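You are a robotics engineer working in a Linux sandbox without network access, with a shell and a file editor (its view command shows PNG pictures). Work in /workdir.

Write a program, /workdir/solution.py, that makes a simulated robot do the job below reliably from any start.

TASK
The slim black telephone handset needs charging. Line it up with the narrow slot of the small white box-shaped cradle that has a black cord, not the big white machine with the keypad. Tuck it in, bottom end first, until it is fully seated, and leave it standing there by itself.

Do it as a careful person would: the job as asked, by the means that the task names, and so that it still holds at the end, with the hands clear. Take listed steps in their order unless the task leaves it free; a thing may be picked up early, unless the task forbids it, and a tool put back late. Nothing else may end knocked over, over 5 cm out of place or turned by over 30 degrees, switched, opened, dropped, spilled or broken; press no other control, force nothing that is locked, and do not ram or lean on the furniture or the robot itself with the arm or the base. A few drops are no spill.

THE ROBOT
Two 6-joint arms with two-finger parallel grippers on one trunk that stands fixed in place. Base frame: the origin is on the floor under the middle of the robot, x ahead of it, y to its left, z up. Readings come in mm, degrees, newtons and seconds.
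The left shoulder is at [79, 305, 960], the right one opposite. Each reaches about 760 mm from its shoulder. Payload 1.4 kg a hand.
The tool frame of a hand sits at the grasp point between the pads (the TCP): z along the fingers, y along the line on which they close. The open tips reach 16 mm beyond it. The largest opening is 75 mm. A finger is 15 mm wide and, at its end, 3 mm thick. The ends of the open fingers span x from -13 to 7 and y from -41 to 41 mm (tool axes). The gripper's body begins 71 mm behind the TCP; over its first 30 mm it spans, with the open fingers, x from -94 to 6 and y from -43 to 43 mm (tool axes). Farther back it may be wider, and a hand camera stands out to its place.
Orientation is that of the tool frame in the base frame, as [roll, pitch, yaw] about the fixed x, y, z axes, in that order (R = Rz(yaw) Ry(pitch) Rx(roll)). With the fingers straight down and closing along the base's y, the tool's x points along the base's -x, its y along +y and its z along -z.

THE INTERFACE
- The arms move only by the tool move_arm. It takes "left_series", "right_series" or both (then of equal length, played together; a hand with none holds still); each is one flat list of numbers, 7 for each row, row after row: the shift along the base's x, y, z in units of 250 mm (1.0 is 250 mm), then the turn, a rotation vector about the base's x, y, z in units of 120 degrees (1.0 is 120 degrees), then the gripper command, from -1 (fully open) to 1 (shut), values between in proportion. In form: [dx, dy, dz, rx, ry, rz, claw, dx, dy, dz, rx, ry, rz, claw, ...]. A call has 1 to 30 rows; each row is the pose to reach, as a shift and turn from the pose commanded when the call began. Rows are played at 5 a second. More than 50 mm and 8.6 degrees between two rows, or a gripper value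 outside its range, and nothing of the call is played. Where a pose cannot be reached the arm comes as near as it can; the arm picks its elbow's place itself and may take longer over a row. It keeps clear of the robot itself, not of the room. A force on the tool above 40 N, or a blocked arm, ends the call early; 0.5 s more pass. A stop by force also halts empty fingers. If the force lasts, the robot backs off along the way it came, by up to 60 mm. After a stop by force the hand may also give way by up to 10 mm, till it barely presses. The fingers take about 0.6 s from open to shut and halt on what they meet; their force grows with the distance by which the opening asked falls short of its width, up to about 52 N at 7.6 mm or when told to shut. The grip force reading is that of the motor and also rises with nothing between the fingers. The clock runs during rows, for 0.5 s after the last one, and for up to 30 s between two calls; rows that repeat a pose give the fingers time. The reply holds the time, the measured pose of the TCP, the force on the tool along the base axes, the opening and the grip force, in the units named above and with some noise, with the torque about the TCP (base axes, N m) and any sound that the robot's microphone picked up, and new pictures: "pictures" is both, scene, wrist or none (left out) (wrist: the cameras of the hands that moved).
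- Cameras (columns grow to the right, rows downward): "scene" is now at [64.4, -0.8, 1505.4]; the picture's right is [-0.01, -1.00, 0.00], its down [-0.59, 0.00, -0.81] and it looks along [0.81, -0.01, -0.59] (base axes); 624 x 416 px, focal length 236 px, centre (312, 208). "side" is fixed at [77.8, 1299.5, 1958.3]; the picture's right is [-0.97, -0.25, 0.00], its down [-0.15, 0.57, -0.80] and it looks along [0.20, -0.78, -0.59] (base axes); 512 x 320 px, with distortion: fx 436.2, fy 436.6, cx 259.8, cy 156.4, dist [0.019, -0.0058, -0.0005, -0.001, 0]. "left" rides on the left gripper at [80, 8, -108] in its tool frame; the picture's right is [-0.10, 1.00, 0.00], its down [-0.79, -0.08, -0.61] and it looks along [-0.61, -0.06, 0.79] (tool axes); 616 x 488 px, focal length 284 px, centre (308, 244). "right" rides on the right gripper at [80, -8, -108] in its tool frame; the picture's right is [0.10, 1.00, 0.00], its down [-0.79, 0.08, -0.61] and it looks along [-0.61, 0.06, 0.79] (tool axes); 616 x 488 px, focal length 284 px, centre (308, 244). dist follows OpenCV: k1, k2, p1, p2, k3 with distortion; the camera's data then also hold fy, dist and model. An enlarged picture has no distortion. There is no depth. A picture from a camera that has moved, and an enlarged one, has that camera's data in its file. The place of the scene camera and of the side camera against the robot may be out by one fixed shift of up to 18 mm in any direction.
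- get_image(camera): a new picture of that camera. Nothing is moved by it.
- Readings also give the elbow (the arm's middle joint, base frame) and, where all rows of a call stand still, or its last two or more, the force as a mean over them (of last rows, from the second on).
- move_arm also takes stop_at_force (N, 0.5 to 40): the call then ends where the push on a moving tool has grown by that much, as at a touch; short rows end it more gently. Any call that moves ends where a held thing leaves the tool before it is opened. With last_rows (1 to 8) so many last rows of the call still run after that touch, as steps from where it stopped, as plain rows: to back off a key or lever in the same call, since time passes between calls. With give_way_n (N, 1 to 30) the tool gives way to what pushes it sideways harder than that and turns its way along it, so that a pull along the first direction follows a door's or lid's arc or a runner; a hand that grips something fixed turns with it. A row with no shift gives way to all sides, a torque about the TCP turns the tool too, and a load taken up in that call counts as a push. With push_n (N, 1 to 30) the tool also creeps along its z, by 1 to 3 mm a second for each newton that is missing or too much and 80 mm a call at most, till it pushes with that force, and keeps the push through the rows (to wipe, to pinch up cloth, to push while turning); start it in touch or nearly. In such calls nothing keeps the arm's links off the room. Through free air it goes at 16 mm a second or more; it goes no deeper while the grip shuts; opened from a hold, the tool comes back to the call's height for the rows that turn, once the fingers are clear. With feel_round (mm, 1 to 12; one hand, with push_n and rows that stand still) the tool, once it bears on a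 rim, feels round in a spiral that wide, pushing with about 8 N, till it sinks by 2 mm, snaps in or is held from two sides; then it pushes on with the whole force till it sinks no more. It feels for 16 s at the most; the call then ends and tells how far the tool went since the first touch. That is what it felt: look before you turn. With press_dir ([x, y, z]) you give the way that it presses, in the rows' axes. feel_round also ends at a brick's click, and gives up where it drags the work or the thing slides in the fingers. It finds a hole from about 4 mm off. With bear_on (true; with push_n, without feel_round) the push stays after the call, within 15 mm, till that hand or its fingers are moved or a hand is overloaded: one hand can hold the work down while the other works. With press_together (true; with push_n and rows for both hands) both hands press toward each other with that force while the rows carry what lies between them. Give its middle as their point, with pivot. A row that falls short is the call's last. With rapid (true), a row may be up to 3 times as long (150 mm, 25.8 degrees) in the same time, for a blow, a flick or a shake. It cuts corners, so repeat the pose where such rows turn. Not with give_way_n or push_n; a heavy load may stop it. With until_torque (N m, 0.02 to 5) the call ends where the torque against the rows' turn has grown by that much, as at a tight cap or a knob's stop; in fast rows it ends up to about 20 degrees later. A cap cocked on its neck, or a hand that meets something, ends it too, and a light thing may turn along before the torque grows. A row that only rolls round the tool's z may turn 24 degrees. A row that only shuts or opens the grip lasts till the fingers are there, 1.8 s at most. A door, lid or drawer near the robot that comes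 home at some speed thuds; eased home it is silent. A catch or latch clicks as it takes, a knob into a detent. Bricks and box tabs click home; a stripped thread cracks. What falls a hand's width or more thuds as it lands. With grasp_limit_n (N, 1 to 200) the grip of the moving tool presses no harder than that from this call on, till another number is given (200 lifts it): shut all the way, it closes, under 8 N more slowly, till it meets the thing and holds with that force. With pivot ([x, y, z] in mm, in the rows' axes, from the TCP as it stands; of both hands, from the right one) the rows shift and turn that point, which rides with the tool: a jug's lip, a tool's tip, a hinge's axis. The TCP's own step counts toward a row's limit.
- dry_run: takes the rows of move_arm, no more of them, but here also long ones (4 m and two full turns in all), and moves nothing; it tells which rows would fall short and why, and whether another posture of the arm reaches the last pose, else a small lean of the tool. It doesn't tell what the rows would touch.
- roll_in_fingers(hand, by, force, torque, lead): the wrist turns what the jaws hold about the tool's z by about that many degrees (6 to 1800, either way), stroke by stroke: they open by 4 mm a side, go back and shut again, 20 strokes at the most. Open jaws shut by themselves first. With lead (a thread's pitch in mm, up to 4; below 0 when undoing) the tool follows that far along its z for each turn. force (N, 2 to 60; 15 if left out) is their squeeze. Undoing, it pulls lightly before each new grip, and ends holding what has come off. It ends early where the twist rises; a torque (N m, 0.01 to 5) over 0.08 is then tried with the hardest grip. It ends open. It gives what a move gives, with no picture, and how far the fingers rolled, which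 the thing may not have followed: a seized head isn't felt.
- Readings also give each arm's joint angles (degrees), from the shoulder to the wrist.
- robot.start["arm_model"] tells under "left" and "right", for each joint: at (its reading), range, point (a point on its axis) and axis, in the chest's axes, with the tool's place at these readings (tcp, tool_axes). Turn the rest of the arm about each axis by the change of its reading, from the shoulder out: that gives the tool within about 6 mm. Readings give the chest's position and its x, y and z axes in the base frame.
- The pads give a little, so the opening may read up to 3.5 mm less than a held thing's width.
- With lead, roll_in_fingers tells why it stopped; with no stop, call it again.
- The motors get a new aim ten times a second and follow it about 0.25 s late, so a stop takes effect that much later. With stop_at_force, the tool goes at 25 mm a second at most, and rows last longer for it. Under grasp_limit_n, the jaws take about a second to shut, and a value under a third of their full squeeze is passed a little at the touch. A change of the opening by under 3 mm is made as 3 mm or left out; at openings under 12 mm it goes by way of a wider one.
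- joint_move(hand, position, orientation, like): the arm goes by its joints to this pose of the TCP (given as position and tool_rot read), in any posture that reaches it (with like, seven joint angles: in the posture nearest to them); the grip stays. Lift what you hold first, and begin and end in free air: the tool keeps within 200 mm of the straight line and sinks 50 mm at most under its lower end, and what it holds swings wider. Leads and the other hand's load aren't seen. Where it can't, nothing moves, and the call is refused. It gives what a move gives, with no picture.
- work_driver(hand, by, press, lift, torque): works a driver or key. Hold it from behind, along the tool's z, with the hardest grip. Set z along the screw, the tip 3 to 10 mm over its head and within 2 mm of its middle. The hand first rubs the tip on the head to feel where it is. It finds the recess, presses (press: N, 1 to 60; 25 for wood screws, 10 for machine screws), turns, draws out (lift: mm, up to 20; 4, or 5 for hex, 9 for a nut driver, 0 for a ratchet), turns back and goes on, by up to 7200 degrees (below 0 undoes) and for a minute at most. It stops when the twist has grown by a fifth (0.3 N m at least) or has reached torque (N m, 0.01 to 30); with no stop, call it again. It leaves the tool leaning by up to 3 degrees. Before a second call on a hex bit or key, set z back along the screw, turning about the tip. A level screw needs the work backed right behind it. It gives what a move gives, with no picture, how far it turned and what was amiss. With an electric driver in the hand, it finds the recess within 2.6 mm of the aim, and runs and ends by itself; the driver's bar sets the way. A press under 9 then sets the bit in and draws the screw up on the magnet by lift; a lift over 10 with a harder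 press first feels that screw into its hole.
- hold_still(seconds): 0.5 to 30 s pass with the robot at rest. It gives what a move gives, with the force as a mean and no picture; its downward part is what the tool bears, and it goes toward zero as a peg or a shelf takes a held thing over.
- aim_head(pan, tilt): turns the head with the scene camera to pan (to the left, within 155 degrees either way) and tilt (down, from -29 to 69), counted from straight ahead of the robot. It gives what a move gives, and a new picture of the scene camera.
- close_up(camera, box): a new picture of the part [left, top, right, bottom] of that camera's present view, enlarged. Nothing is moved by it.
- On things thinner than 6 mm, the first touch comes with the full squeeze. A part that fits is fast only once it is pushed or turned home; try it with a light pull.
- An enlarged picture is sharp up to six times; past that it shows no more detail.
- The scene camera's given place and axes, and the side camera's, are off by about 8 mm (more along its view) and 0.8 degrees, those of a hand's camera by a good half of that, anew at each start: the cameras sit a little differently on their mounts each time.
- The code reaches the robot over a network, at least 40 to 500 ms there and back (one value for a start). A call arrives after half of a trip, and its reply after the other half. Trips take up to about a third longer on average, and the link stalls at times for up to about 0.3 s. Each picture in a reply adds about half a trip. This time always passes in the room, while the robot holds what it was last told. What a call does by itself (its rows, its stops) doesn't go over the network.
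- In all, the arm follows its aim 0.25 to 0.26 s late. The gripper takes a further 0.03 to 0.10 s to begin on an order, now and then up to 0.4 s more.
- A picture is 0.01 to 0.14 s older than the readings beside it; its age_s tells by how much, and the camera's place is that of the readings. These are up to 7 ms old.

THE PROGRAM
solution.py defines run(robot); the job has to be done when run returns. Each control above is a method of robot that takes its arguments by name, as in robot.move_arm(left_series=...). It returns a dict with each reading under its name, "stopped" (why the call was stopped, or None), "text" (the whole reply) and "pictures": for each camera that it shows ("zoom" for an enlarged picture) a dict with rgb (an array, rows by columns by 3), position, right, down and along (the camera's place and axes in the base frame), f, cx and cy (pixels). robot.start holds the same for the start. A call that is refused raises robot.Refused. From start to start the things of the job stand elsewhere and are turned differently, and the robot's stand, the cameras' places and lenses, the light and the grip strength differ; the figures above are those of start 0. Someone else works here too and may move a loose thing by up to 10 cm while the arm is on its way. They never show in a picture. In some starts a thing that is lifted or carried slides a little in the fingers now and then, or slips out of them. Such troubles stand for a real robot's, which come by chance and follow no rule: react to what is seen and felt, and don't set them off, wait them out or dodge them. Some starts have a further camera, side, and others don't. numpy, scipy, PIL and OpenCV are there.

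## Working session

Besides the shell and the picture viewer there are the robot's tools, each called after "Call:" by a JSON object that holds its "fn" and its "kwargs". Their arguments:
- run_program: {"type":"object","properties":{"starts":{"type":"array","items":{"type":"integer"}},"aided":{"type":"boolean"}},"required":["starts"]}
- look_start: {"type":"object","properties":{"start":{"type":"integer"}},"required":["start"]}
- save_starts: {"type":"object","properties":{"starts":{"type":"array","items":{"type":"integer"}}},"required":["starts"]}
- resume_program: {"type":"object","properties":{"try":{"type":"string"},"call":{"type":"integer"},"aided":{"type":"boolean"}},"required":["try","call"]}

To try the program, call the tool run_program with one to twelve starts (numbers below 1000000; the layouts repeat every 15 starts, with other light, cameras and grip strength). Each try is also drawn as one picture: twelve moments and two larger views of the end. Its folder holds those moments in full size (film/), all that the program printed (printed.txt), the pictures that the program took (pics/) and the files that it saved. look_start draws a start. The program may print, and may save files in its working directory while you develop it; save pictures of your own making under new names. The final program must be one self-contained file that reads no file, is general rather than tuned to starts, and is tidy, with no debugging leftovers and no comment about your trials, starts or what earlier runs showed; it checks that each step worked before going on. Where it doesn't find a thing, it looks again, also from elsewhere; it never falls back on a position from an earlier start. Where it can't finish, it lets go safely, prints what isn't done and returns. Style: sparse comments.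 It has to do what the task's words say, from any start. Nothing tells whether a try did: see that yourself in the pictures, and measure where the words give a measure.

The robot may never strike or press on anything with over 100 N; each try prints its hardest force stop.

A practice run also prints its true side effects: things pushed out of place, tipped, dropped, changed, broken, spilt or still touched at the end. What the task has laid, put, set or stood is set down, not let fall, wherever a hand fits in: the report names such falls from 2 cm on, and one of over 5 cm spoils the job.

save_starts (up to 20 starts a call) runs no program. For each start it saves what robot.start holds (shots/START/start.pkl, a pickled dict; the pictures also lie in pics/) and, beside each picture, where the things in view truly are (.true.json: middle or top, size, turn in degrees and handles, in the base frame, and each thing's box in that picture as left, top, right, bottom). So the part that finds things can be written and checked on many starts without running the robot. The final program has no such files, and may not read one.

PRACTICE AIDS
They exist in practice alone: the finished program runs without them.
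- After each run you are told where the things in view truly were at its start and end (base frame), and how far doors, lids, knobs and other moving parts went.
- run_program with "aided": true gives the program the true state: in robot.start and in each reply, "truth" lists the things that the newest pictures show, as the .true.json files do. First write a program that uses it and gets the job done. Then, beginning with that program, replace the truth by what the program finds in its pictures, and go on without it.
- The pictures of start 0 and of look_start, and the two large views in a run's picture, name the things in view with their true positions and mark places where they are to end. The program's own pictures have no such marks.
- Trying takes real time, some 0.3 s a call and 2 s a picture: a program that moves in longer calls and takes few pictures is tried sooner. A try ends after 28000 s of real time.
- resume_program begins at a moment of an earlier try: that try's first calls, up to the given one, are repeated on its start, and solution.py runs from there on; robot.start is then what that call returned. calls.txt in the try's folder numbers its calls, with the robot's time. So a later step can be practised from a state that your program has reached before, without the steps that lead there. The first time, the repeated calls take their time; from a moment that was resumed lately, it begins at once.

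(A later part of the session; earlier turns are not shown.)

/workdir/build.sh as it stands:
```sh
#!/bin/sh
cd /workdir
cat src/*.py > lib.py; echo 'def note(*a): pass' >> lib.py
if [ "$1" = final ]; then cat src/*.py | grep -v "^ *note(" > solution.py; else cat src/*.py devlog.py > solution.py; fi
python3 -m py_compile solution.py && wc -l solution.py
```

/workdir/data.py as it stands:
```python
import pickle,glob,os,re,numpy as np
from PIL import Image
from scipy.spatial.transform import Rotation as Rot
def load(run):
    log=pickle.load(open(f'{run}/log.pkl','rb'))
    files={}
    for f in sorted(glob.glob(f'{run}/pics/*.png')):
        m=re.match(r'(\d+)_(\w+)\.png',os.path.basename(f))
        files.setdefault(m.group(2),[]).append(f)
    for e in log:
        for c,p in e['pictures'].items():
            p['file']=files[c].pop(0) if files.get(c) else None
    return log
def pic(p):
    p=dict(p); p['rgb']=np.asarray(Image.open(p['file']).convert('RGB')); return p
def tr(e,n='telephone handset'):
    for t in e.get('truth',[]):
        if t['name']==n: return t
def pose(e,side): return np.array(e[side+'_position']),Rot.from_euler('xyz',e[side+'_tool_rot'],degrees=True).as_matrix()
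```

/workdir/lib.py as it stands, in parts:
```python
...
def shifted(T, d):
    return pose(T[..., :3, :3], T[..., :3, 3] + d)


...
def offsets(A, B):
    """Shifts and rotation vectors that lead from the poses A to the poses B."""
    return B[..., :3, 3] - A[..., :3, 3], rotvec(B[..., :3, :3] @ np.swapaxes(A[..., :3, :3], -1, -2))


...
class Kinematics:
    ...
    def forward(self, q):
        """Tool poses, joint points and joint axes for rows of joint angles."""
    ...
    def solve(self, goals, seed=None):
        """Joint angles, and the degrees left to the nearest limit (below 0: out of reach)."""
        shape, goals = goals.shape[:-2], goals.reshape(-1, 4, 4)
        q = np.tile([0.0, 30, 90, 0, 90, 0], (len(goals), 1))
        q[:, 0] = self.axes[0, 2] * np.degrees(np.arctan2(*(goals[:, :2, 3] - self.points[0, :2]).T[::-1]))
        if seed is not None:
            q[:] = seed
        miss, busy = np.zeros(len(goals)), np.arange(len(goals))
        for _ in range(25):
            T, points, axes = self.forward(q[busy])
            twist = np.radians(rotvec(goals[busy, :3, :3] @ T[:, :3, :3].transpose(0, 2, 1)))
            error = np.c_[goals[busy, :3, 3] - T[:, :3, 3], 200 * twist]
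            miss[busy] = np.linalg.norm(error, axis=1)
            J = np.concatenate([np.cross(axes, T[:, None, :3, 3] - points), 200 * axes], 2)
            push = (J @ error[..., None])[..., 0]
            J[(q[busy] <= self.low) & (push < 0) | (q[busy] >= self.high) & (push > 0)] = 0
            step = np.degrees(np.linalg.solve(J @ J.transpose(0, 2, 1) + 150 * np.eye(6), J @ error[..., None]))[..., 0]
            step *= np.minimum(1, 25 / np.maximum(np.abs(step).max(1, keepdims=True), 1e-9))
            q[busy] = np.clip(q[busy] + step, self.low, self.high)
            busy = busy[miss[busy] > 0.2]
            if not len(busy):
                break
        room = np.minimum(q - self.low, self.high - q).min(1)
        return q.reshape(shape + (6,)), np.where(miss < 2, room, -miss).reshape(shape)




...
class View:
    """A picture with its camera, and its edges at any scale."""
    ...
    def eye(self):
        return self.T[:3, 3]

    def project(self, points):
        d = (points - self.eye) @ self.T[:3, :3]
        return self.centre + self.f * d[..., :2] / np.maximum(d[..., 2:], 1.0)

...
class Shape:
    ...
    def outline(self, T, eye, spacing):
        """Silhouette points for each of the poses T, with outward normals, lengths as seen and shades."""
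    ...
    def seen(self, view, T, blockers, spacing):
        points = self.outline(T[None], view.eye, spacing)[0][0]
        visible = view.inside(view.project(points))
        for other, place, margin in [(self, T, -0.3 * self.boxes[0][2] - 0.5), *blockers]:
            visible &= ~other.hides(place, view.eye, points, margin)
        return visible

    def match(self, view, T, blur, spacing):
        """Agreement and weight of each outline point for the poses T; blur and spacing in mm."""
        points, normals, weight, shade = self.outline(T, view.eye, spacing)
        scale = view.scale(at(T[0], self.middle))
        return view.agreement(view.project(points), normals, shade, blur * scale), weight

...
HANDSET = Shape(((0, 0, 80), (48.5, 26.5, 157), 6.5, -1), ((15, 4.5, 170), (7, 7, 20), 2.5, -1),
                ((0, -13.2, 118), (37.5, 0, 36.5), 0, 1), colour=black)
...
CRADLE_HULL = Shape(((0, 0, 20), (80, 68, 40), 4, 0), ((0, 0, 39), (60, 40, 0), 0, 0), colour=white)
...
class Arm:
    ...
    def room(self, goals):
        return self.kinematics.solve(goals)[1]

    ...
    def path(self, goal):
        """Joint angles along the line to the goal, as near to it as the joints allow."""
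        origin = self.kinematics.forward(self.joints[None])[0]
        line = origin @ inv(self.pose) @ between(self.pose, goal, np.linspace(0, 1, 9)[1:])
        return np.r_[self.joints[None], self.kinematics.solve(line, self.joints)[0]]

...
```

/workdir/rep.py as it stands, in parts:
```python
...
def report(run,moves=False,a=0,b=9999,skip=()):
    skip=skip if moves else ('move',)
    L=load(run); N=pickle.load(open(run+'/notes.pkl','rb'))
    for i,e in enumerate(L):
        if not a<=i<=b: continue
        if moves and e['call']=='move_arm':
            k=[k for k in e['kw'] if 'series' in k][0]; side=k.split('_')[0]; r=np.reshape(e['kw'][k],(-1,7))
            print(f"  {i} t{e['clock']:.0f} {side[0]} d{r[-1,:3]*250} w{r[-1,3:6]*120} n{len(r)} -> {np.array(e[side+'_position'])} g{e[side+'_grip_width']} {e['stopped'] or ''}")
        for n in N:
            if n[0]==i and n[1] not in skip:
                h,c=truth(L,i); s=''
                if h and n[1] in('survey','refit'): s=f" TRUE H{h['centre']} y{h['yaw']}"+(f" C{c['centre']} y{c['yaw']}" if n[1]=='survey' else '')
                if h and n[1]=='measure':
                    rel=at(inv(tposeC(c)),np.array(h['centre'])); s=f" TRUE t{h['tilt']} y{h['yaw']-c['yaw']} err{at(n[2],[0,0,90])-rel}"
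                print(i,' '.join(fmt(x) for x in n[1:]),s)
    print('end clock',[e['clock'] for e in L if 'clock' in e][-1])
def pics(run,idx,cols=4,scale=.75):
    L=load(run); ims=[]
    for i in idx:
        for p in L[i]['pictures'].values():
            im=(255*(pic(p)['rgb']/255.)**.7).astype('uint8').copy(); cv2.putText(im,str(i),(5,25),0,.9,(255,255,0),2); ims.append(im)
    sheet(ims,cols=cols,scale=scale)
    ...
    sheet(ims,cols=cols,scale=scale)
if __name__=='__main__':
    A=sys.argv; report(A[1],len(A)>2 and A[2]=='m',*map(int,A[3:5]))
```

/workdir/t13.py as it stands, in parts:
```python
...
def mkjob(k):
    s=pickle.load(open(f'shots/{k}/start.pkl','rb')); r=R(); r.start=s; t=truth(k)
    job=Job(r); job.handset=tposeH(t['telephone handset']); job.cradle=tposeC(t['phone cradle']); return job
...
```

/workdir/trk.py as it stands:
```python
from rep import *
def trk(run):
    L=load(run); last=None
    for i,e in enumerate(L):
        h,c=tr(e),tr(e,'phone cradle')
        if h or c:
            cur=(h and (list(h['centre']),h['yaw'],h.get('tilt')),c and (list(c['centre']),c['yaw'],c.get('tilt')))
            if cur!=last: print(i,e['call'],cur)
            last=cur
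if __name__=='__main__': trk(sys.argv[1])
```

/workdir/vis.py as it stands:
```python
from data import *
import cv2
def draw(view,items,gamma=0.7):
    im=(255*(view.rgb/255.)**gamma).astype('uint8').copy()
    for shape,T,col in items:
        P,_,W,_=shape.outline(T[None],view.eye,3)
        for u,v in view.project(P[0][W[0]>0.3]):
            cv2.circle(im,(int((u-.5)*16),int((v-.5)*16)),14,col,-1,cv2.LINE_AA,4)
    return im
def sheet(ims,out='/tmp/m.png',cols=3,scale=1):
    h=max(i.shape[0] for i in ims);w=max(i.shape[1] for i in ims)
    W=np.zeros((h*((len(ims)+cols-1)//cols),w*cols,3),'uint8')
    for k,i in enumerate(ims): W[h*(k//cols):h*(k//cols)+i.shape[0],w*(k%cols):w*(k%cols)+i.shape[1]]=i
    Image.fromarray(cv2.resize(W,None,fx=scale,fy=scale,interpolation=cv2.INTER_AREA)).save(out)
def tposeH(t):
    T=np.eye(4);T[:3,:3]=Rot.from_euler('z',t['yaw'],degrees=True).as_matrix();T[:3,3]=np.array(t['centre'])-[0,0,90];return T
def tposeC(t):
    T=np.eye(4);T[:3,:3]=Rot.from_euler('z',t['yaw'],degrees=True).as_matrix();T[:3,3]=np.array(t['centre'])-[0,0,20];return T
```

```bash
cd /workdir && python3 rep.py runs/011_start56 | cut -c1-190 | grep -v cradle_view | head -40; python3 trk.py runs/011_start56 | cut -c1-120 | awk 'NR<40'
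```

```text
4 locate scene True <576.1 156.2 910.1 y138 t-1.1,1.9> 0.96 0.99 
5 locate scene False <539.4 -107.2 913.1 y1 t0.3,-0.5> 0.94 0.98 
5 survey <573.4 155.3 915.0 y138 t0.0,0.0> <539.4 -107.2 915.0 y1 t0.0,0.0>  TRUE H[593.0, 154.0, 1005.0] y135.0 C[550.0, -110.0, 935.0] y0.0
5 plan left [0.00 180.00 26.46 5.00] 
9 refit <593.3 152.1 921.7 y139 t-2.5,-2.1> 0.97 0.99  TRUE H[593.0, 154.0, 1005.0] y135.0
11 refit <587.5 158.3 920.8 y139 t-0.5,-0.0> 0.99 0.98  TRUE H[593.0, 154.0, 1005.0] y135.0
13 refit <586.8 161.5 919.5 y-44 t1.9,1.6> 1.00 0.99  TRUE H[593.0, 154.0, 1005.0] y135.0
15 refit <587.6 162.1 918.2 y-42 t0.8,0.9> 1.00 0.99  TRUE H[593.0, 154.0, 1005.0] y135.0
17 setback the handset slipped out of the fingers 
25 locate scene True <569.8 158.9 906.5 y134 t-0.4,0.9> 0.96 1.00 
26 locate scene False <539.8 -107.4 912.6 y1 t0.3,-0.5> 0.94 0.98 
26 survey <564.4 157.2 915.0 y134 t0.0,0.0> <539.8 -107.4 915.0 y1 t0.0,0.0>  TRUE H[580.0, 154.0, 1005.0] y134.0 C[550.0, -110.0, 935.0] y0.0
26 plan left [0.00 180.00 26.12 5.00] 
29 refit <576.2 151.5 920.8 y134 t-1.8,-1.4> 1.00 0.99  TRUE H[580.0, 154.0, 1005.0] y134.0
31 refit <570.5 159.5 920.5 y132 t0.7,1.1> 0.99 0.99  TRUE H[580.0, 154.0, 1005.0] y134.0
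33 refit <580.7 154.7 924.3 y-36 t0.7,0.6> 1.00 0.99  TRUE H[580.0, 154.0, 1005.0] y134.0
35 refit <573.5 161.7 916.7 y-47 t0.4,0.5> 1.00 0.99  TRUE H[580.0, 154.0, 1005.0] y134.0
37 refit <573.8 164.3 918.4 y-46 t0.7,0.6> 1.00 0.99  TRUE H[580.0, 154.0, 1005.0] y134.0
41 stations [120.  25. 490. -32.] [145.  25. 490. -32.] 5.62 20.37 25.00 
47 locate right False <543.1 -99.5 916.9 y1 t1.1,0.5> 0.95 0.97 
47 rough <543.1 -99.5 916.9 y1 t1.1,0.5> <534.3 -72.7 962.0 y-180 t3.5,0.3> 0.83 
53 locate right False <540.5 -95.4 905.4 y1 t0.6,1.2> 0.94 0.90 
54 measure <-5.6 -19.8 63.4 y-179 t-3.4,0.1> <-0.0 1.0 60.7 y-180 t0.2,-0.3> [1.00 0.75]  TRUE t2 y-177.0 err[ 3.6  5.6 -1.8]
60 measure <-1.9 2.5 59.4 y-178 t4.6,-2.1> <-1.6 0.2 59.7 y180 t0.0,0.5> [0.93 0.95]  TRUE t4 y-179.0 err[ 0.9  1.2 -2. ]
66 measure <-3.0 -4.9 62.8 y-178 t-1.2,1.4> <-0.1 0.2 61.1 y180 t0.1,0.1> [0.98 0.94]  TRUE t1 y179.0 err[ 0.1  0.9 -1.2]
71 measure <0.7 -0.2 62.8 y179 t0.6,-0.3> <-0.0 -2.0 63.3 y180 t-0.4,0.2> [0.98 0.93]  TRUE t0 y177.0 err[ 0.2 -0.1 -0.2]
86 measure <2.3 -0.9 10.1 y178 t-1.5,-0.4> <2.0 -0.2 11.1 y-180 t-0.7,-0.5> [0.71 0.69]  TRUE t1 y178.0 err[-0.3  0.4 -2.9]
86 setback the handset can't be made out over the cradle 
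95 locate scene True <574.6 -54.8 903.9 y59 t-2.3,-1.0> 0.52 0.88 
96 locate scene True <438.4 -112.2 914.7 y79 t-1.3,0.7> 0.52 0.90 
97 locate scene True <329.0 -200.5 907.2 y-0 t0.5,0.3> 0.55 0.54 
97 setback the handset isn't in sight 
102 locate scene True <575.8 -55.0 902.3 y58 t-1.9,-0.5> 0.50 0.88 
103 locate scene True <331.7 -201.6 904.9 y-0 t0.5,0.1> 0.49 0.54 
104 locate scene True <438.0 -112.8 916.8 y72 t-1.5,0.9> 0.54 0.92 
104 setback the handset isn't in sight 
end clock 173.3
0 start (([593.0, 154.0, 1005.0], 135.0, 0), ([550.0, -110.0, 935.0], 0.0, 0))
16 move_arm (([594.0, 155.0, 1005.0], 138.0, 0), ([550.0, -110.0, 935.0], 0.0, 0))
17 move_arm (([579.0, 153.0, 1005.0], 134.0, 1), ([550.0, -110.0, 935.0], 0.0, 0))
18 move_arm (([580.0, 154.0, 1005.0], 134.0, 0), ([550.0, -110.0, 935.0], 0.0, 0))
38 move_arm (([581.0, 155.0, 1005.0], 135.0, 0), ([550.0, -110.0, 935.0], 0.0, 0))
39 move_arm (([563.0, 169.0, 1037.0], 137.0, 3), ([550.0, -110.0, 935.0], 0.0, 0))
40 move_arm (([569.0, 170.0, 1050.0], 136.0, 1), ([550.0, -110.0, 935.0], 0.0, 0))
41 move_arm (([533.0, -101.0, 1055.0], -178.0, 6), ([550.0, -110.0, 935.0], 0.0, 0))
47 close_up (([533.0, -102.0, 1055.0], -178.0, 6), ([550.0, -110.0, 935.0], 0.0, 0))
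48 move_arm (([541.0, -130.0, 1070.0], -177.0, 2), ([550.0, -110.0, 935.0], 0.0, 0))
55 move_arm (([547.0, -119.0, 1064.0], -179.0, 5), ([550.0, -110.0, 935.0], 0.0, 0))
56 move_arm (([544.0, -116.0, 1066.0], -179.0, 4), ([550.0, -110.0, 935.0], 0.0, 0))
61 move_arm (([547.0, -113.0, 1066.0], 179.0, 1), ([550.0, -110.0, 935.0], 0.0, 0))
62 move_arm (([549.0, -114.0, 1068.0], 179.0, 1), ([550.0, -110.0, 935.0], 0.0, 0))
64 move_arm (([549.0, -114.0, 1069.0], 179.0, 1), ([550.0, -110.0, 935.0], 0.0, 0))
67 move_arm (([550.0, -111.0, 1068.0], 177.0, 0), ([550.0, -110.0, 935.0], 0.0, 0))
72 move_arm (([551.0, -111.0, 1062.0], 177.0, 0), ([550.0, -110.0, 935.0], 0.0, 0))
73 move_arm (([549.0, -110.0, 1058.0], 178.0, 0), ([550.0, -110.0, 935.0], 0.0, 0))
74 move_arm (([550.0, -110.0, 1054.0], 177.0, 1), ([550.0, -110.0, 935.0], 0.0, 0))
75 move_arm (([550.0, -109.0, 1046.0], 177.0, 0), ([550.0, -110.0, 935.0], 0.0, 0))
76 move_arm (([550.0, -109.0, 1038.0], 178.0, 0), ([550.0, -110.0, 935.0], 0.0, 0))
77 move_arm (([551.0, -110.0, 1036.0], 178.0, 1), ([550.0, -110.0, 935.0], 0.0, 0))
78 move_arm (([550.0, -109.0, 1030.0], 178.0, 0), ([550.0, -110.0, 935.0], 0.0, 0))
79 move_arm (([551.0, -109.0, 1021.0], 177.0, 0), ([550.0, -110.0, 935.0], 0.0, 0))
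80 move_arm (([551.0, -109.0, 1019.0], 178.0, 1), ([550.0, -110.0, 935.0], 0.0, 0))
81 move_arm (([552.0, -110.0, 1017.0], 177.0, 1), ([550.0, -110.0, 935.0], 0.0, 0))
82 move_arm (([552.0, -109.0, 1018.0], 178.0, 1), ([550.0, -110.0, 935.0], 0.0, 0))
84 move_arm (([551.0, -109.0, 1018.0], 178.0, 1), ([550.0, -110.0, 935.0], 0.0, 0))
86 close_up (([552.0, -109.0, 1018.0], 178.0, 1), ([550.0, -110.0, 935.0], 0.0, 0))
87 move_arm (([551.0, -109.0, 1018.0], 178.0, 1), ([550.0, -110.0, 935.0], 0.0, 0))
88 move_arm (([549.0, -107.0, 1044.0], 178.0, 1), ([550.0, -110.0, 935.0], 0.0, 0))
89 move_arm (([580.0, -40.0, 1015.0], 150.0, 24), ([563.0, -65.0, 935.0], -30.0, 0))
91 move_arm (([580.0, -40.0, 1015.0], 150.0, 24), None)
```

```bash
cd /workdir && python3 rep.py runs/011_start56 m 15 18 | cut -c1-200; python3 rep.py runs/011_start56 m 37 48 | cut -c1-200;  python3 rep.py runs/011_start56 m 86 90 | cut -c1-200; python3 rep.py runs/011_start45 m 14 22 | cut -c1-200; python3 rep.py runs/011_start51 m 98 100| cut -c1-200; grep -n "" runs/011_start56/calls.txt | sed -n 16,20p | cut -c1-300
```

```text
15 refit <587.6 162.1 918.2 y-42 t0.8,0.9> 1.00 0.99  TRUE H[593.0, 154.0, 1005.0] y135.0
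  16 t31 l d[0. 0. 0.] w[0. 0. 0.] n5 -> [ 591.2  156.6 1051.1] g27.6 
  17 t34 l d[-16.3  12.4  91.2] w[ 0.4 -0.4 -0.4] n8 -> [ 581.2  166.5 1121.1] g0.0 stopped in row 7 (left hand): the held thing left the tool; the commanded pose is now the measured one
17 move left [  1.1  -0.2 -15. ] 0.47 [  3.6  12.7  97.7 -13.8  51.7  -4. ] [1.8 6.7 3.6 7.6 3.9 3.7] 
17 setback the handset slipped out of the fingers 
  18 t36 l d[0. 0. 0.] w[0. 0. 0.] n5 -> [ 581.1  166.5 1121.1] g74.8 
end clock 173.3
37 refit <573.8 164.3 918.4 y-46 t0.7,0.6> 1.00 0.99  TRUE H[580.0, 154.0, 1005.0] y134.0
  38 t73 l d[0. 0. 0.] w[0. 0. 0.] n5 -> [ 575.8  161.5 1044.1] g27.6 
  39 t75 l d[-10.8  10.7  87.2] w[0.  0.4 0. ] n8 -> [ 564.8  172.5 1115.7] g27.1 
39 move left [ -0.5   0.3 -13.4] 0.74 [  1.9  10.9  98.9 -10.1  46.9  -4.9] [2.2 5.3 4.5 4.4 2.5 1.8] 
  40 t76 l d[ 1.5 -0.3 16.3] w[-0.  -3.7 -0.3] n2 -> [ 566.6  173.7 1129.1] g27.1 
40 move left [1.3 1.5 0. ] 0.63 [  1.6  10.6  98.3 -11.9  46.2  -5.1] [2.2 5.3 4.5 4.5 2.5 1.8] 
  41 t81 l d[ -28.9 -285.2  -13.3] w[ 1.3  0.6 46.6] n21 -> [ 535.9 -108.  1132.7] g27.1 
41 move left [-3.9 -0.6  3.6] 0.79 [ 52.9  42.1  52.1   2.9 143.3   0.3] [1.2 5.3 4.5 6.1 2.1 3.4] 
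41 stations [120.  25. 490. -32.] [145.  25. 490. -32.] 5.62 20.37 25.00 
  42 t83 r d[ -1.7   0.  120.5] w[-0.  -0.9  0. ] n6 -> [ 393.5 -303.  1000.4] g75.0 
42 move right [-2.9 -0.1  0.4] 1.25 [-0.3 24.5 70.2 85.6 90.3 -0.3] [2.  6.4 5.  6.  3.5 3. ] 
  43 t86 r d[  4.3   0.  202.9] w[  0.6 -51.4  -0.2] n11 -> [ 398.2 -302.7 1202.1] g75.0 
43 move right [4.7 0.3 2.1] 0.55 [-0.8 -6.7 69.4 66.4 89.2 -0.3] [1.9 6.4 5.  4.4 3.3 2.9] 
  44 t89 r d[  39.2 -127.2  -58.5] w[ 0.6  2.3 28.4] n9 -> [ 437.1 -429.6 1149.3] g75.0 
44 move right [ 0.9 -0.6 -3.7] 0.33 [-31.5  16.7  53.1  80.1  48.2 -47.1] [1.9 4.8 5.  3.9 3.3 3.2] 
47 locate right False <543.1 -99.5 916.9 y1 t1.1,0.5> 0.95 0.97 
47 rough <543.1 -99.5 916.9 y1 t1.1,0.5> <534.3 -72.7 962.0 y-180 t3.5,0.3> 0.83 
  48 t96 l d[  9.2 -22.6  16.8] w[-5.4  0.5  0.1] n12 -> [ 544.8 -130.  1149.2] g27.1 
48 move left [-0.7  0.5 -1.3] 1.63 [ 53.3  57.1  19.9  21.  144.1   6.3] [1.2 5.3 4.5 6.1 2.9 3.4] 
end clock 173.3
86 cradle_view right <539.8 -94.9 906.1 y1 t0.6,1.3> 0.98 
86 measure <2.3 -0.9 10.1 y178 t-1.5,-0.4> <2.0 -0.2 11.1 y-180 t-0.7,-0.5> [0.71 0.69]  TRUE t1 y178.0 err[-0.3  0.4 -2.9]
86 setback the handset can't be made out over the cradle 
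  87 t150 r d[ 35.6 -31.3  51.4] w[-0.3 -0.2 -3.9] n3 -> [ 341.  -383.6 1200.4] g75.0 
87 move right [ 1.  -3.6  0.4] 0.25 [-24.3 -12.8  73.2  72.   72.3 -15.6] [3.1 3.9 4.7 3.9 5.8 3.7] 
  88 t151 l d[ 3.  -3.5 27.1] w[ 0.1  0.1 -0. ] n4 -> [ 556.3 -104.  1122.3] g27.1 
88 move left [-0.6  0.6 -6.8] 0.45 [ 49.4  41.6  52.8   5.2 135.1   7.5] [1.2 6.5 5.8 6.1 2.1 1.8] 
  89 t155 l d[ 19.5 265.7   6.4] w[ -0.1  -0.8 -46.7] n19 -> [ 572.4   63.3 1130.1] g0.0 stopped in row 12 (left hand): the held thing left the tool; the commanded pose is now the measured one
89 move left [ -3.4 -98.2   1. ] 0.57 [ 21.3  13.3  94.8 -12.3  78.2   1.2] [1.2 6.5 5.8 6.1 2.1 3.4] 
  90 t156 l d[ 0.   0.  19.9] w[-0. -0.  0.] n2 -> [ 572.1   63.  1144. ] g0.0 
90 move left [-0.3 -0.3 -6. ] 0.47 [21.3 13.3 91.2 -8.2 78.3  1.1] [1.2 6.5 5.8 6.1 2.1 3.4] 
end clock 173.3
14 refit <531.7 -59.8 926.5 y-142 t2.6,-1.1> 1.00 0.99  TRUE H[527.0, -73.0, 1005.0] y-137.0
  15 t26 r d[  3.4   3.5 -22. ] w[-0.1  1.5  0.6] n2 -> [ 527.7  -64.9 1053.9] g75.1 
15 move right [-1.6  0.8 -2.4] 0.30 [ 22.   15.9  87.9  17.9  72.6 -10.2] [1.3 6.8 4.3 5.9 3.5 3.2] 
16 refit <530.1 -60.1 926.0 y-136 t3.0,-1.7> 1.00 0.98  TRUE H[527.0, -73.0, 1005.0] y-137.0
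  17 t29 r d[0. 0. 0.] w[0. 0. 0.] n5 -> [ 527.6  -64.1 1051.3] g27.5 
  18 t32 r d[-11.8 -13.5  87.5] w[-0.5 -0.1  0.1] n8 -> [ 515.2  -74.5 1133.8] g0.0 stopped in row 8 (right hand): the held thing left the tool; the commanded pose is now the measured one
18 move right [-1.4 -0.2 -2.5] 0.39 [ 21.3  16.1  68.6  37.8  71.7 -10.7] [1.4 6.8 5.2 5.9 3.5 2.9] 
18 setback the handset slipped out of the fingers 
  19 t34 r d[0. 0. 0.] w[0. 0. 0.] n5 -> [ 515.3  -74.6 1133.7] g75.1 
  20 t36 r d[-45.5 -39.   55.2] w[ 0.4 -1.3 -0. ] n8 -> [ 473.5 -112.  1182.3] g75.1 
20 move right [-1.4 -0.1  3.6] 0.29 [ 18.2   8.   66.8  47.5  69.4 -12.4] [1.4 5.7 5.2 5.9 3.5 2.9] 
  21 t37 r d[-16.8 -18.6  61.9] w[-0.3  1.1 -0. ] n6 -> [ 451.9 -132.  1252.9] g75.1 
21 move right [0.6 0.1 0.6] 0.42 [ 15.9  17.6  32.9  72.1  67.4 -13.7] [1.4 5.7 5.2 5.9 3.5 2.9] 
  22 t40 r d[-116.7 -245.9  -53.4] w[ -3.9   9.6 -42.1] n10 -> [ 339.8 -377.3 1198.7] g75.1 
22 move right [-0.2  2.7 -1.3] 0.40 [-23.5 -13.2  73.7  72.4  71.8 -15.6] [1.4 5.6 4.5 5.9 3.5 2.9] 
end clock 136.2
  98 t169 r d[0. 0. 0.] w[0. 0. 0.] n5 -> [ 543.6    7.7 1075.6] g27.6 
  99 t171 r d[-14.4  -9.5  80.8] w[ 0.4 -0.7 -0. ] n11 -> [ 534.4    0.9 1144.8] g0.0 stopped in row 7 (right hand): the held thing left the tool; the commanded pose is now the measured one
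99 move right [  3.3   1.4 -15.8] 3.53 [32.1 35.9 34.2 53.1 88.9 -0.6] [1.4 8.7 3.  4.6 2.6 1.8] 
99 setback the handset slipped out of the fingers 
  100 t173 r d[0. 0. 0.] w[0. 0. 0.] n5 -> [ 533.8    0.2 1148.4] g75.0 
end clock 327.1
16:16 31.2 s move_arm
17:17 33.6 s move_arm
18:18 35.8 s move_arm
19:19 38.0 s move_arm
20:20 39.5 s move_arm
```

```bash
cd /workdir && cat vis.py; cat > t20.py <<'E'
from rep import *
def measures(run):
    """(index of the two zooms, cradle poses, T, guess, support)"""
    L=load(run); N=pickle.load(open(run+'/notes.pkl','rb')); out=[]; cv=[]
    for n in N:
        if n[1]=='cradle_view': cv.append(n)
        if n[1]=='measure':
            b=cv[-1]; a=[c for c in cv if c[0]<b[0] and any(L[j]['call']=='move_arm' for j in range(c[0],b[0]))][-1]
            out.append((a,b,n))
    return L,out
def mview(L,c):
    v=View(pic(list(L[c[0]]['pictures'].values())[0])); v.T=inv(c[3])@v.T; return v
def draw(v,items,label=''):
    im=(255*(v.rgb/255.)**.65).astype('uint8').copy()
    for S,T,bl in items:
        P,_,W,_=S.outline(T[None],v.eye,3); m=S.match(v,T[None],0.8,3)[0][0]
        vis=S.seen(v,T,bl,3)&(W[0]>.3)
        for (u,w),mm in zip(v.project(P[0][vis]),m[vis]): cv2.circle(im,(int((u-.5)*16),int((w-.5)*16)),18,(0,255,0) if mm>.3 else (255,0,0),-1,cv2.LINE_AA,4)
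    cv2.putText(im,label,(5,25),0,.8,(255,255,0),2); return im
if __name__=='__main__':
    ims=[]
    for run,idx in (('runs/011_start56',86),('runs/011_start51',67),('runs/011_start51',155),('runs/011_start51',38)):
        L,M=measures(run)
        a,b,n=[m for m in M if m[2][0]==idx][0]
        for c in (a,b):
            v=mview(L,c); ims.append(draw(v,[(HANDSET,n[2],[(CRADLE_HULL,np.eye(4),0)])],f'{run[-2:]} {c[0]}')[:,130:490])
    sheet(ims,cols=4,scale=1)
E
python3 t20.py
```

```text
from data import *
import cv2
def draw(view,items,gamma=0.7):
    im=(255*(view.rgb/255.)**gamma).astype('uint8').copy()
    for shape,T,col in items:
        P,_,W,_=shape.outline(T[None],view.eye,3)
        for u,v in view.project(P[0][W[0]>0.3]):
            cv2.circle(im,(int((u-.5)*16),int((v-.5)*16)),14,col,-1,cv2.LINE_AA,4)
    return im
def sheet(ims,out='/tmp/m.png',cols=3,scale=1):
    h=max(i.shape[0] for i in ims);w=max(i.shape[1] for i in ims)
    W=np.zeros((h*((len(ims)+cols-1)//cols),w*cols,3),'uint8')
    for k,i in enumerate(ims): W[h*(k//cols):h*(k//cols)+i.shape[0],w*(k%cols):w*(k%cols)+i.shape[1]]=i
    Image.fromarray(cv2.resize(W,None,fx=scale,fy=scale,interpolation=cv2.INTER_AREA)).save(out)
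def tposeH(t):
    T=np.eye(4);T[:3,:3]=Rot.from_euler('z',t['yaw'],degrees=True).as_matrix();T[:3,3]=np.array(t['centre'])-[0,0,90];return T
def tposeC(t):
    T=np.eye(4);T[:3,:3]=Rot.from_euler('z',t['yaw'],degrees=True).as_matrix();T[:3,3]=np.array(t['centre'])-[0,0,20];return T
```

View /tmp/m.png

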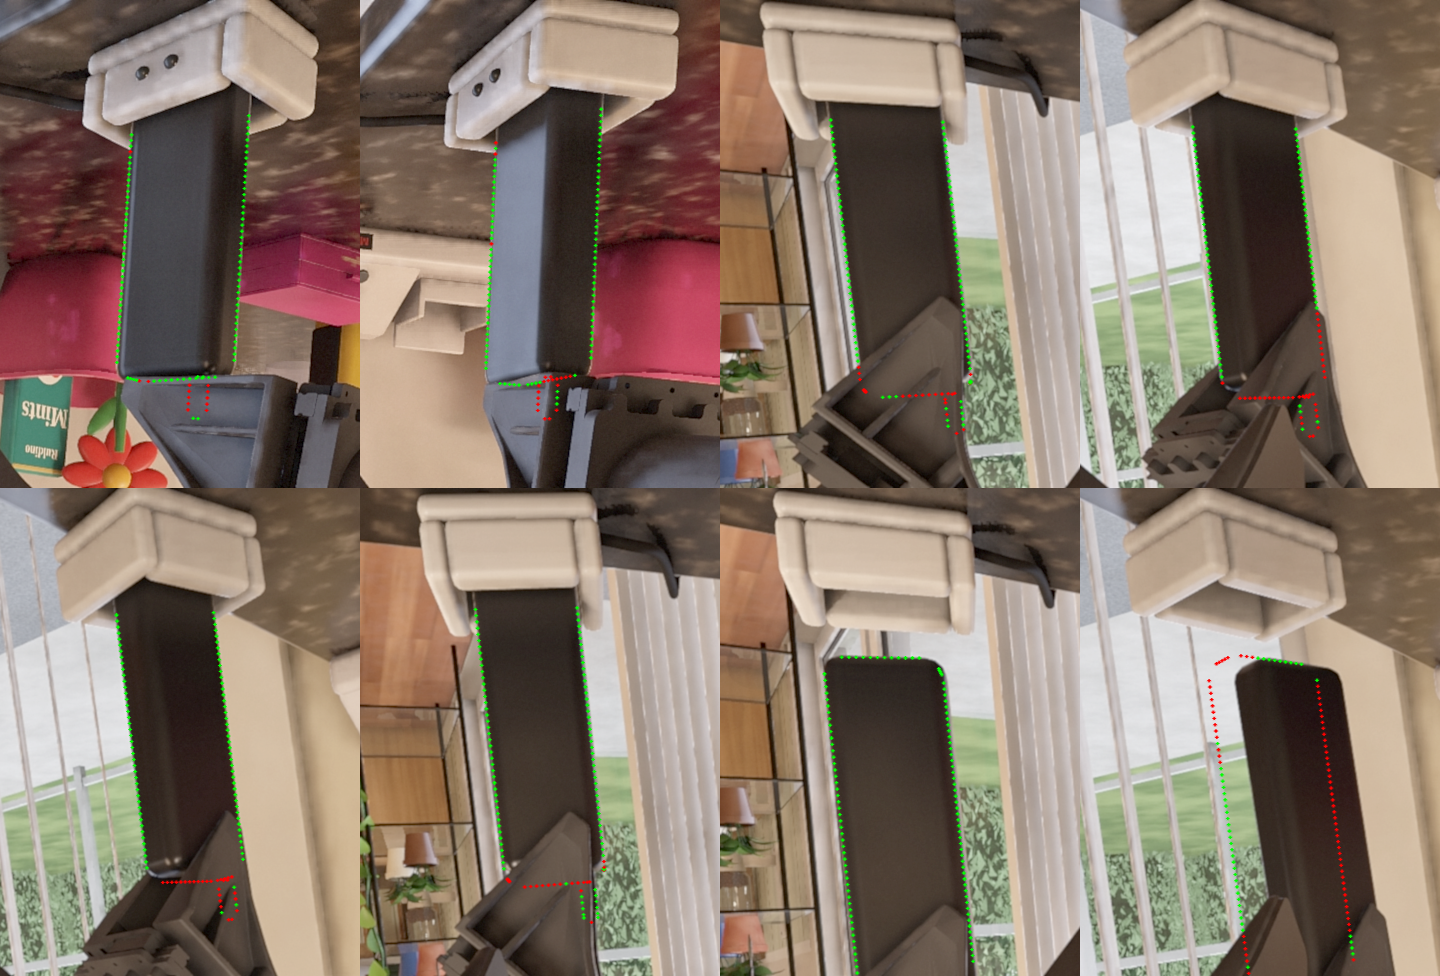

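```bash
cd /workdir && cat > t21.py <<'E'
from rep import *
for run in sorted(glob.glob('runs/0*_start*')):
    if not os.path.exists(run+'/log.pkl'): continue
    L=load(run); out=[]; ref=None
    for i,e in enumerate(L):
        if e['call']!='move_arm' or 'truth' not in e: continue
        k=[k for k in e['kw'] if 'series' in k][0]; side=k.split('_')[0]; r=np.reshape(e['kw'][k],(-1,7)); h=tr(e)
        if r[-1,6]<0.9 or not h: continue
        p=np.array(e[side+'_position']); d=p[2]-h['centre'][2]
        if not r[:,:6].any(): ref=d; last=0; z0=p[2]; out.append(f'| {i} grasp'); continue
        if ref is None: continue
        if e[side+'_grip_width']<10: out.append(f'{i}:OUT(up{p[2]-z0:.0f})'); ref=None; continue
        if abs(d-ref-last)>7: last=d-ref; out.append(f'{i}:{last:.0f}(up{p[2]-z0:.0f})')
    print(run[5:],' '.join(out))
E
python3 -c "
import os
exec(open('t21.py').read())"
```

```text
Traceback (most recent call last):
  File "<string>", line 3, in <module>
    exec(open('t21.py').read())
    ~~~~^^^^^^^^^^^^^^^^^^^^^^^
  File "<string>", line 4, in <module>
  File "/workdir/data.py", line 11, in load
    for c,p in e['pictures'].items():
               ~^^^^^^^^^^^^
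KeyError: 'pictures'
```

```bash
cd /workdir && cat data.py; sed -i "s#glob.glob('runs/0\*_start\*')#[r for r in glob.glob('runs/0*_start*') if r[5:8]>='007']#; 1a import os" t21.py && python3 t21.py
```

```text
import pickle,glob,os,re,numpy as np
from PIL import Image
from scipy.spatial.transform import Rotation as Rot
def load(run):
    log=pickle.load(open(f'{run}/log.pkl','rb'))
    files={}
    for f in sorted(glob.glob(f'{run}/pics/*.png')):
        m=re.match(r'(\d+)_(\w+)\.png',os.path.basename(f))
        files.setdefault(m.group(2),[]).append(f)
    for e in log:
        for c,p in e['pictures'].items():
            p['file']=files[c].pop(0) if files.get(c) else None
    return log
def pic(p):
    p=dict(p); p['rgb']=np.asarray(Image.open(p['file']).convert('RGB')); return p
def tr(e,n='telephone handset'):
    for t in e.get('truth',[]):
        if t['name']==n: return t
def pose(e,side): return np.array(e[side+'_position']),Rot.from_euler('xyz',e[side+'_tool_rot'],degrees=True).as_matrix()
007_start20 
007_start23 | 24 grasp
007_start30 
008_start31 | 17 grasp
008_start33 | 33 grasp 61:8(up26)
008_start35 | 22 grasp 23:43(up78) 24:71(up83) 25:-41(up29) 26:-34(up67) 36:0(up111) 52:51(up113) 53:58(up70)
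008_start38 | 17 grasp
010_start35 | 19 grasp
010_start41 | 19 grasp 54:8(up25)
010_start42 | 16 grasp
010_start45 | 18 grasp 19:32(up66) 20:OUT(up97)
010_start47 | 15 grasp
010_start52 | 42 grasp 43:9(up55) | 101 grasp 102:OUT(up71)
011_start45 | 17 grasp 18:OUT(up82) | 37 grasp
011_start49 | 17 grasp
011_start51 | 21 grasp 70:8(up89) 72:-15(up22) 73:5(up7) | 98 grasp 99:OUT(up69) | 116 grasp 117:10(up69) 118:2(up58) 146:10(up41)
011_start52 | 23 grasp 46:12(up55)
011_start54 | 19 grasp
011_start55 | 20 grasp
011_start56 | 16 grasp 17:OUT(up70) | 38 grasp 39:40(up72) 89:OUT(up86)
011_start57 | 17 grasp
```

```bash
cd /workdir && python3 - <<'E'
s=open('src/b_kin.py').read()
s=s.replace('''            step = np.degrees(np.linalg.solve(J @ J.transpose(0, 2, 1) + 150 * np.eye(6), J @ error[..., None]))[..., 0]
''','''            damping = np.multiply.outer(50 + 250 * miss[busy], np.eye(6))
            step = np.degrees(np.linalg.solve(J @ J.transpose(0, 2, 1) + damping, J @ error[..., None]))[..., 0]
''').replace("range(25)","range(30)")
open('src/b_kin.py','w').write(s)
E
./build.sh; cat > t22.py <<'E'
from t13 import *
import lib
job=mkjob(9); k=job.arms['right'].kinematics
rng=np.random.default_rng(0)
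q=rng.uniform([-40,-20,22,-40,40,-60],[60,70,120,85,140,60],(3000,6))
G=k.forward(q)[0]; t=time.time(); Q,room=k.solve(G); print('reachable solved',(room>=0).mean(),time.time()-t)
# unreachable: continuity of the compromise
q0=np.array([38.,44.5,14.1,74.,121.2,24.8]); T0=k.forward(q0[None])[0][0]
for d in (0,10,20,40,80):
    g=shifted(T0,[d*.7,d*.5,d*.3]); Q,room=k.solve(g[None],q0); T=k.forward(Q)[0][0]
    print(d,Q.round(1),room.round(1),*[x.round(1) for x in offsets(g,T)])
E
python3 t22.py
```

```text
872 solution.py
reachable solved 0.9916666666666667 0.19379758834838867
0 [[ 38.   44.5  22.   74.  121.2  24.8]] [0.] [ -2.7  -2.1 -43.5] [-4.9  6.2  0. ]
10 [[ 38.   41.   22.   68.  121.1  24.1]] [-5.9] [-1.9 -1.8 -2.6] [ 0.4 -1.2  0.4]
20 [[ 37.9  41.4  22.   66.3 121.   23.5]] [-10.9] [-3.5 -3.3 -4.7] [ 0.8 -2.2  0.8]
40 [[ 37.8  42.2  22.   62.8 120.8  22.2]] [-21.1] [-6.9 -6.3 -9. ] [ 1.5 -4.2  1.5]
80 [[ 37.7  43.9  22.   55.7 120.3  19.8]] [-41.6] [-14.4 -12.7 -17.3] [ 2.9 -8.4  2.9]
```

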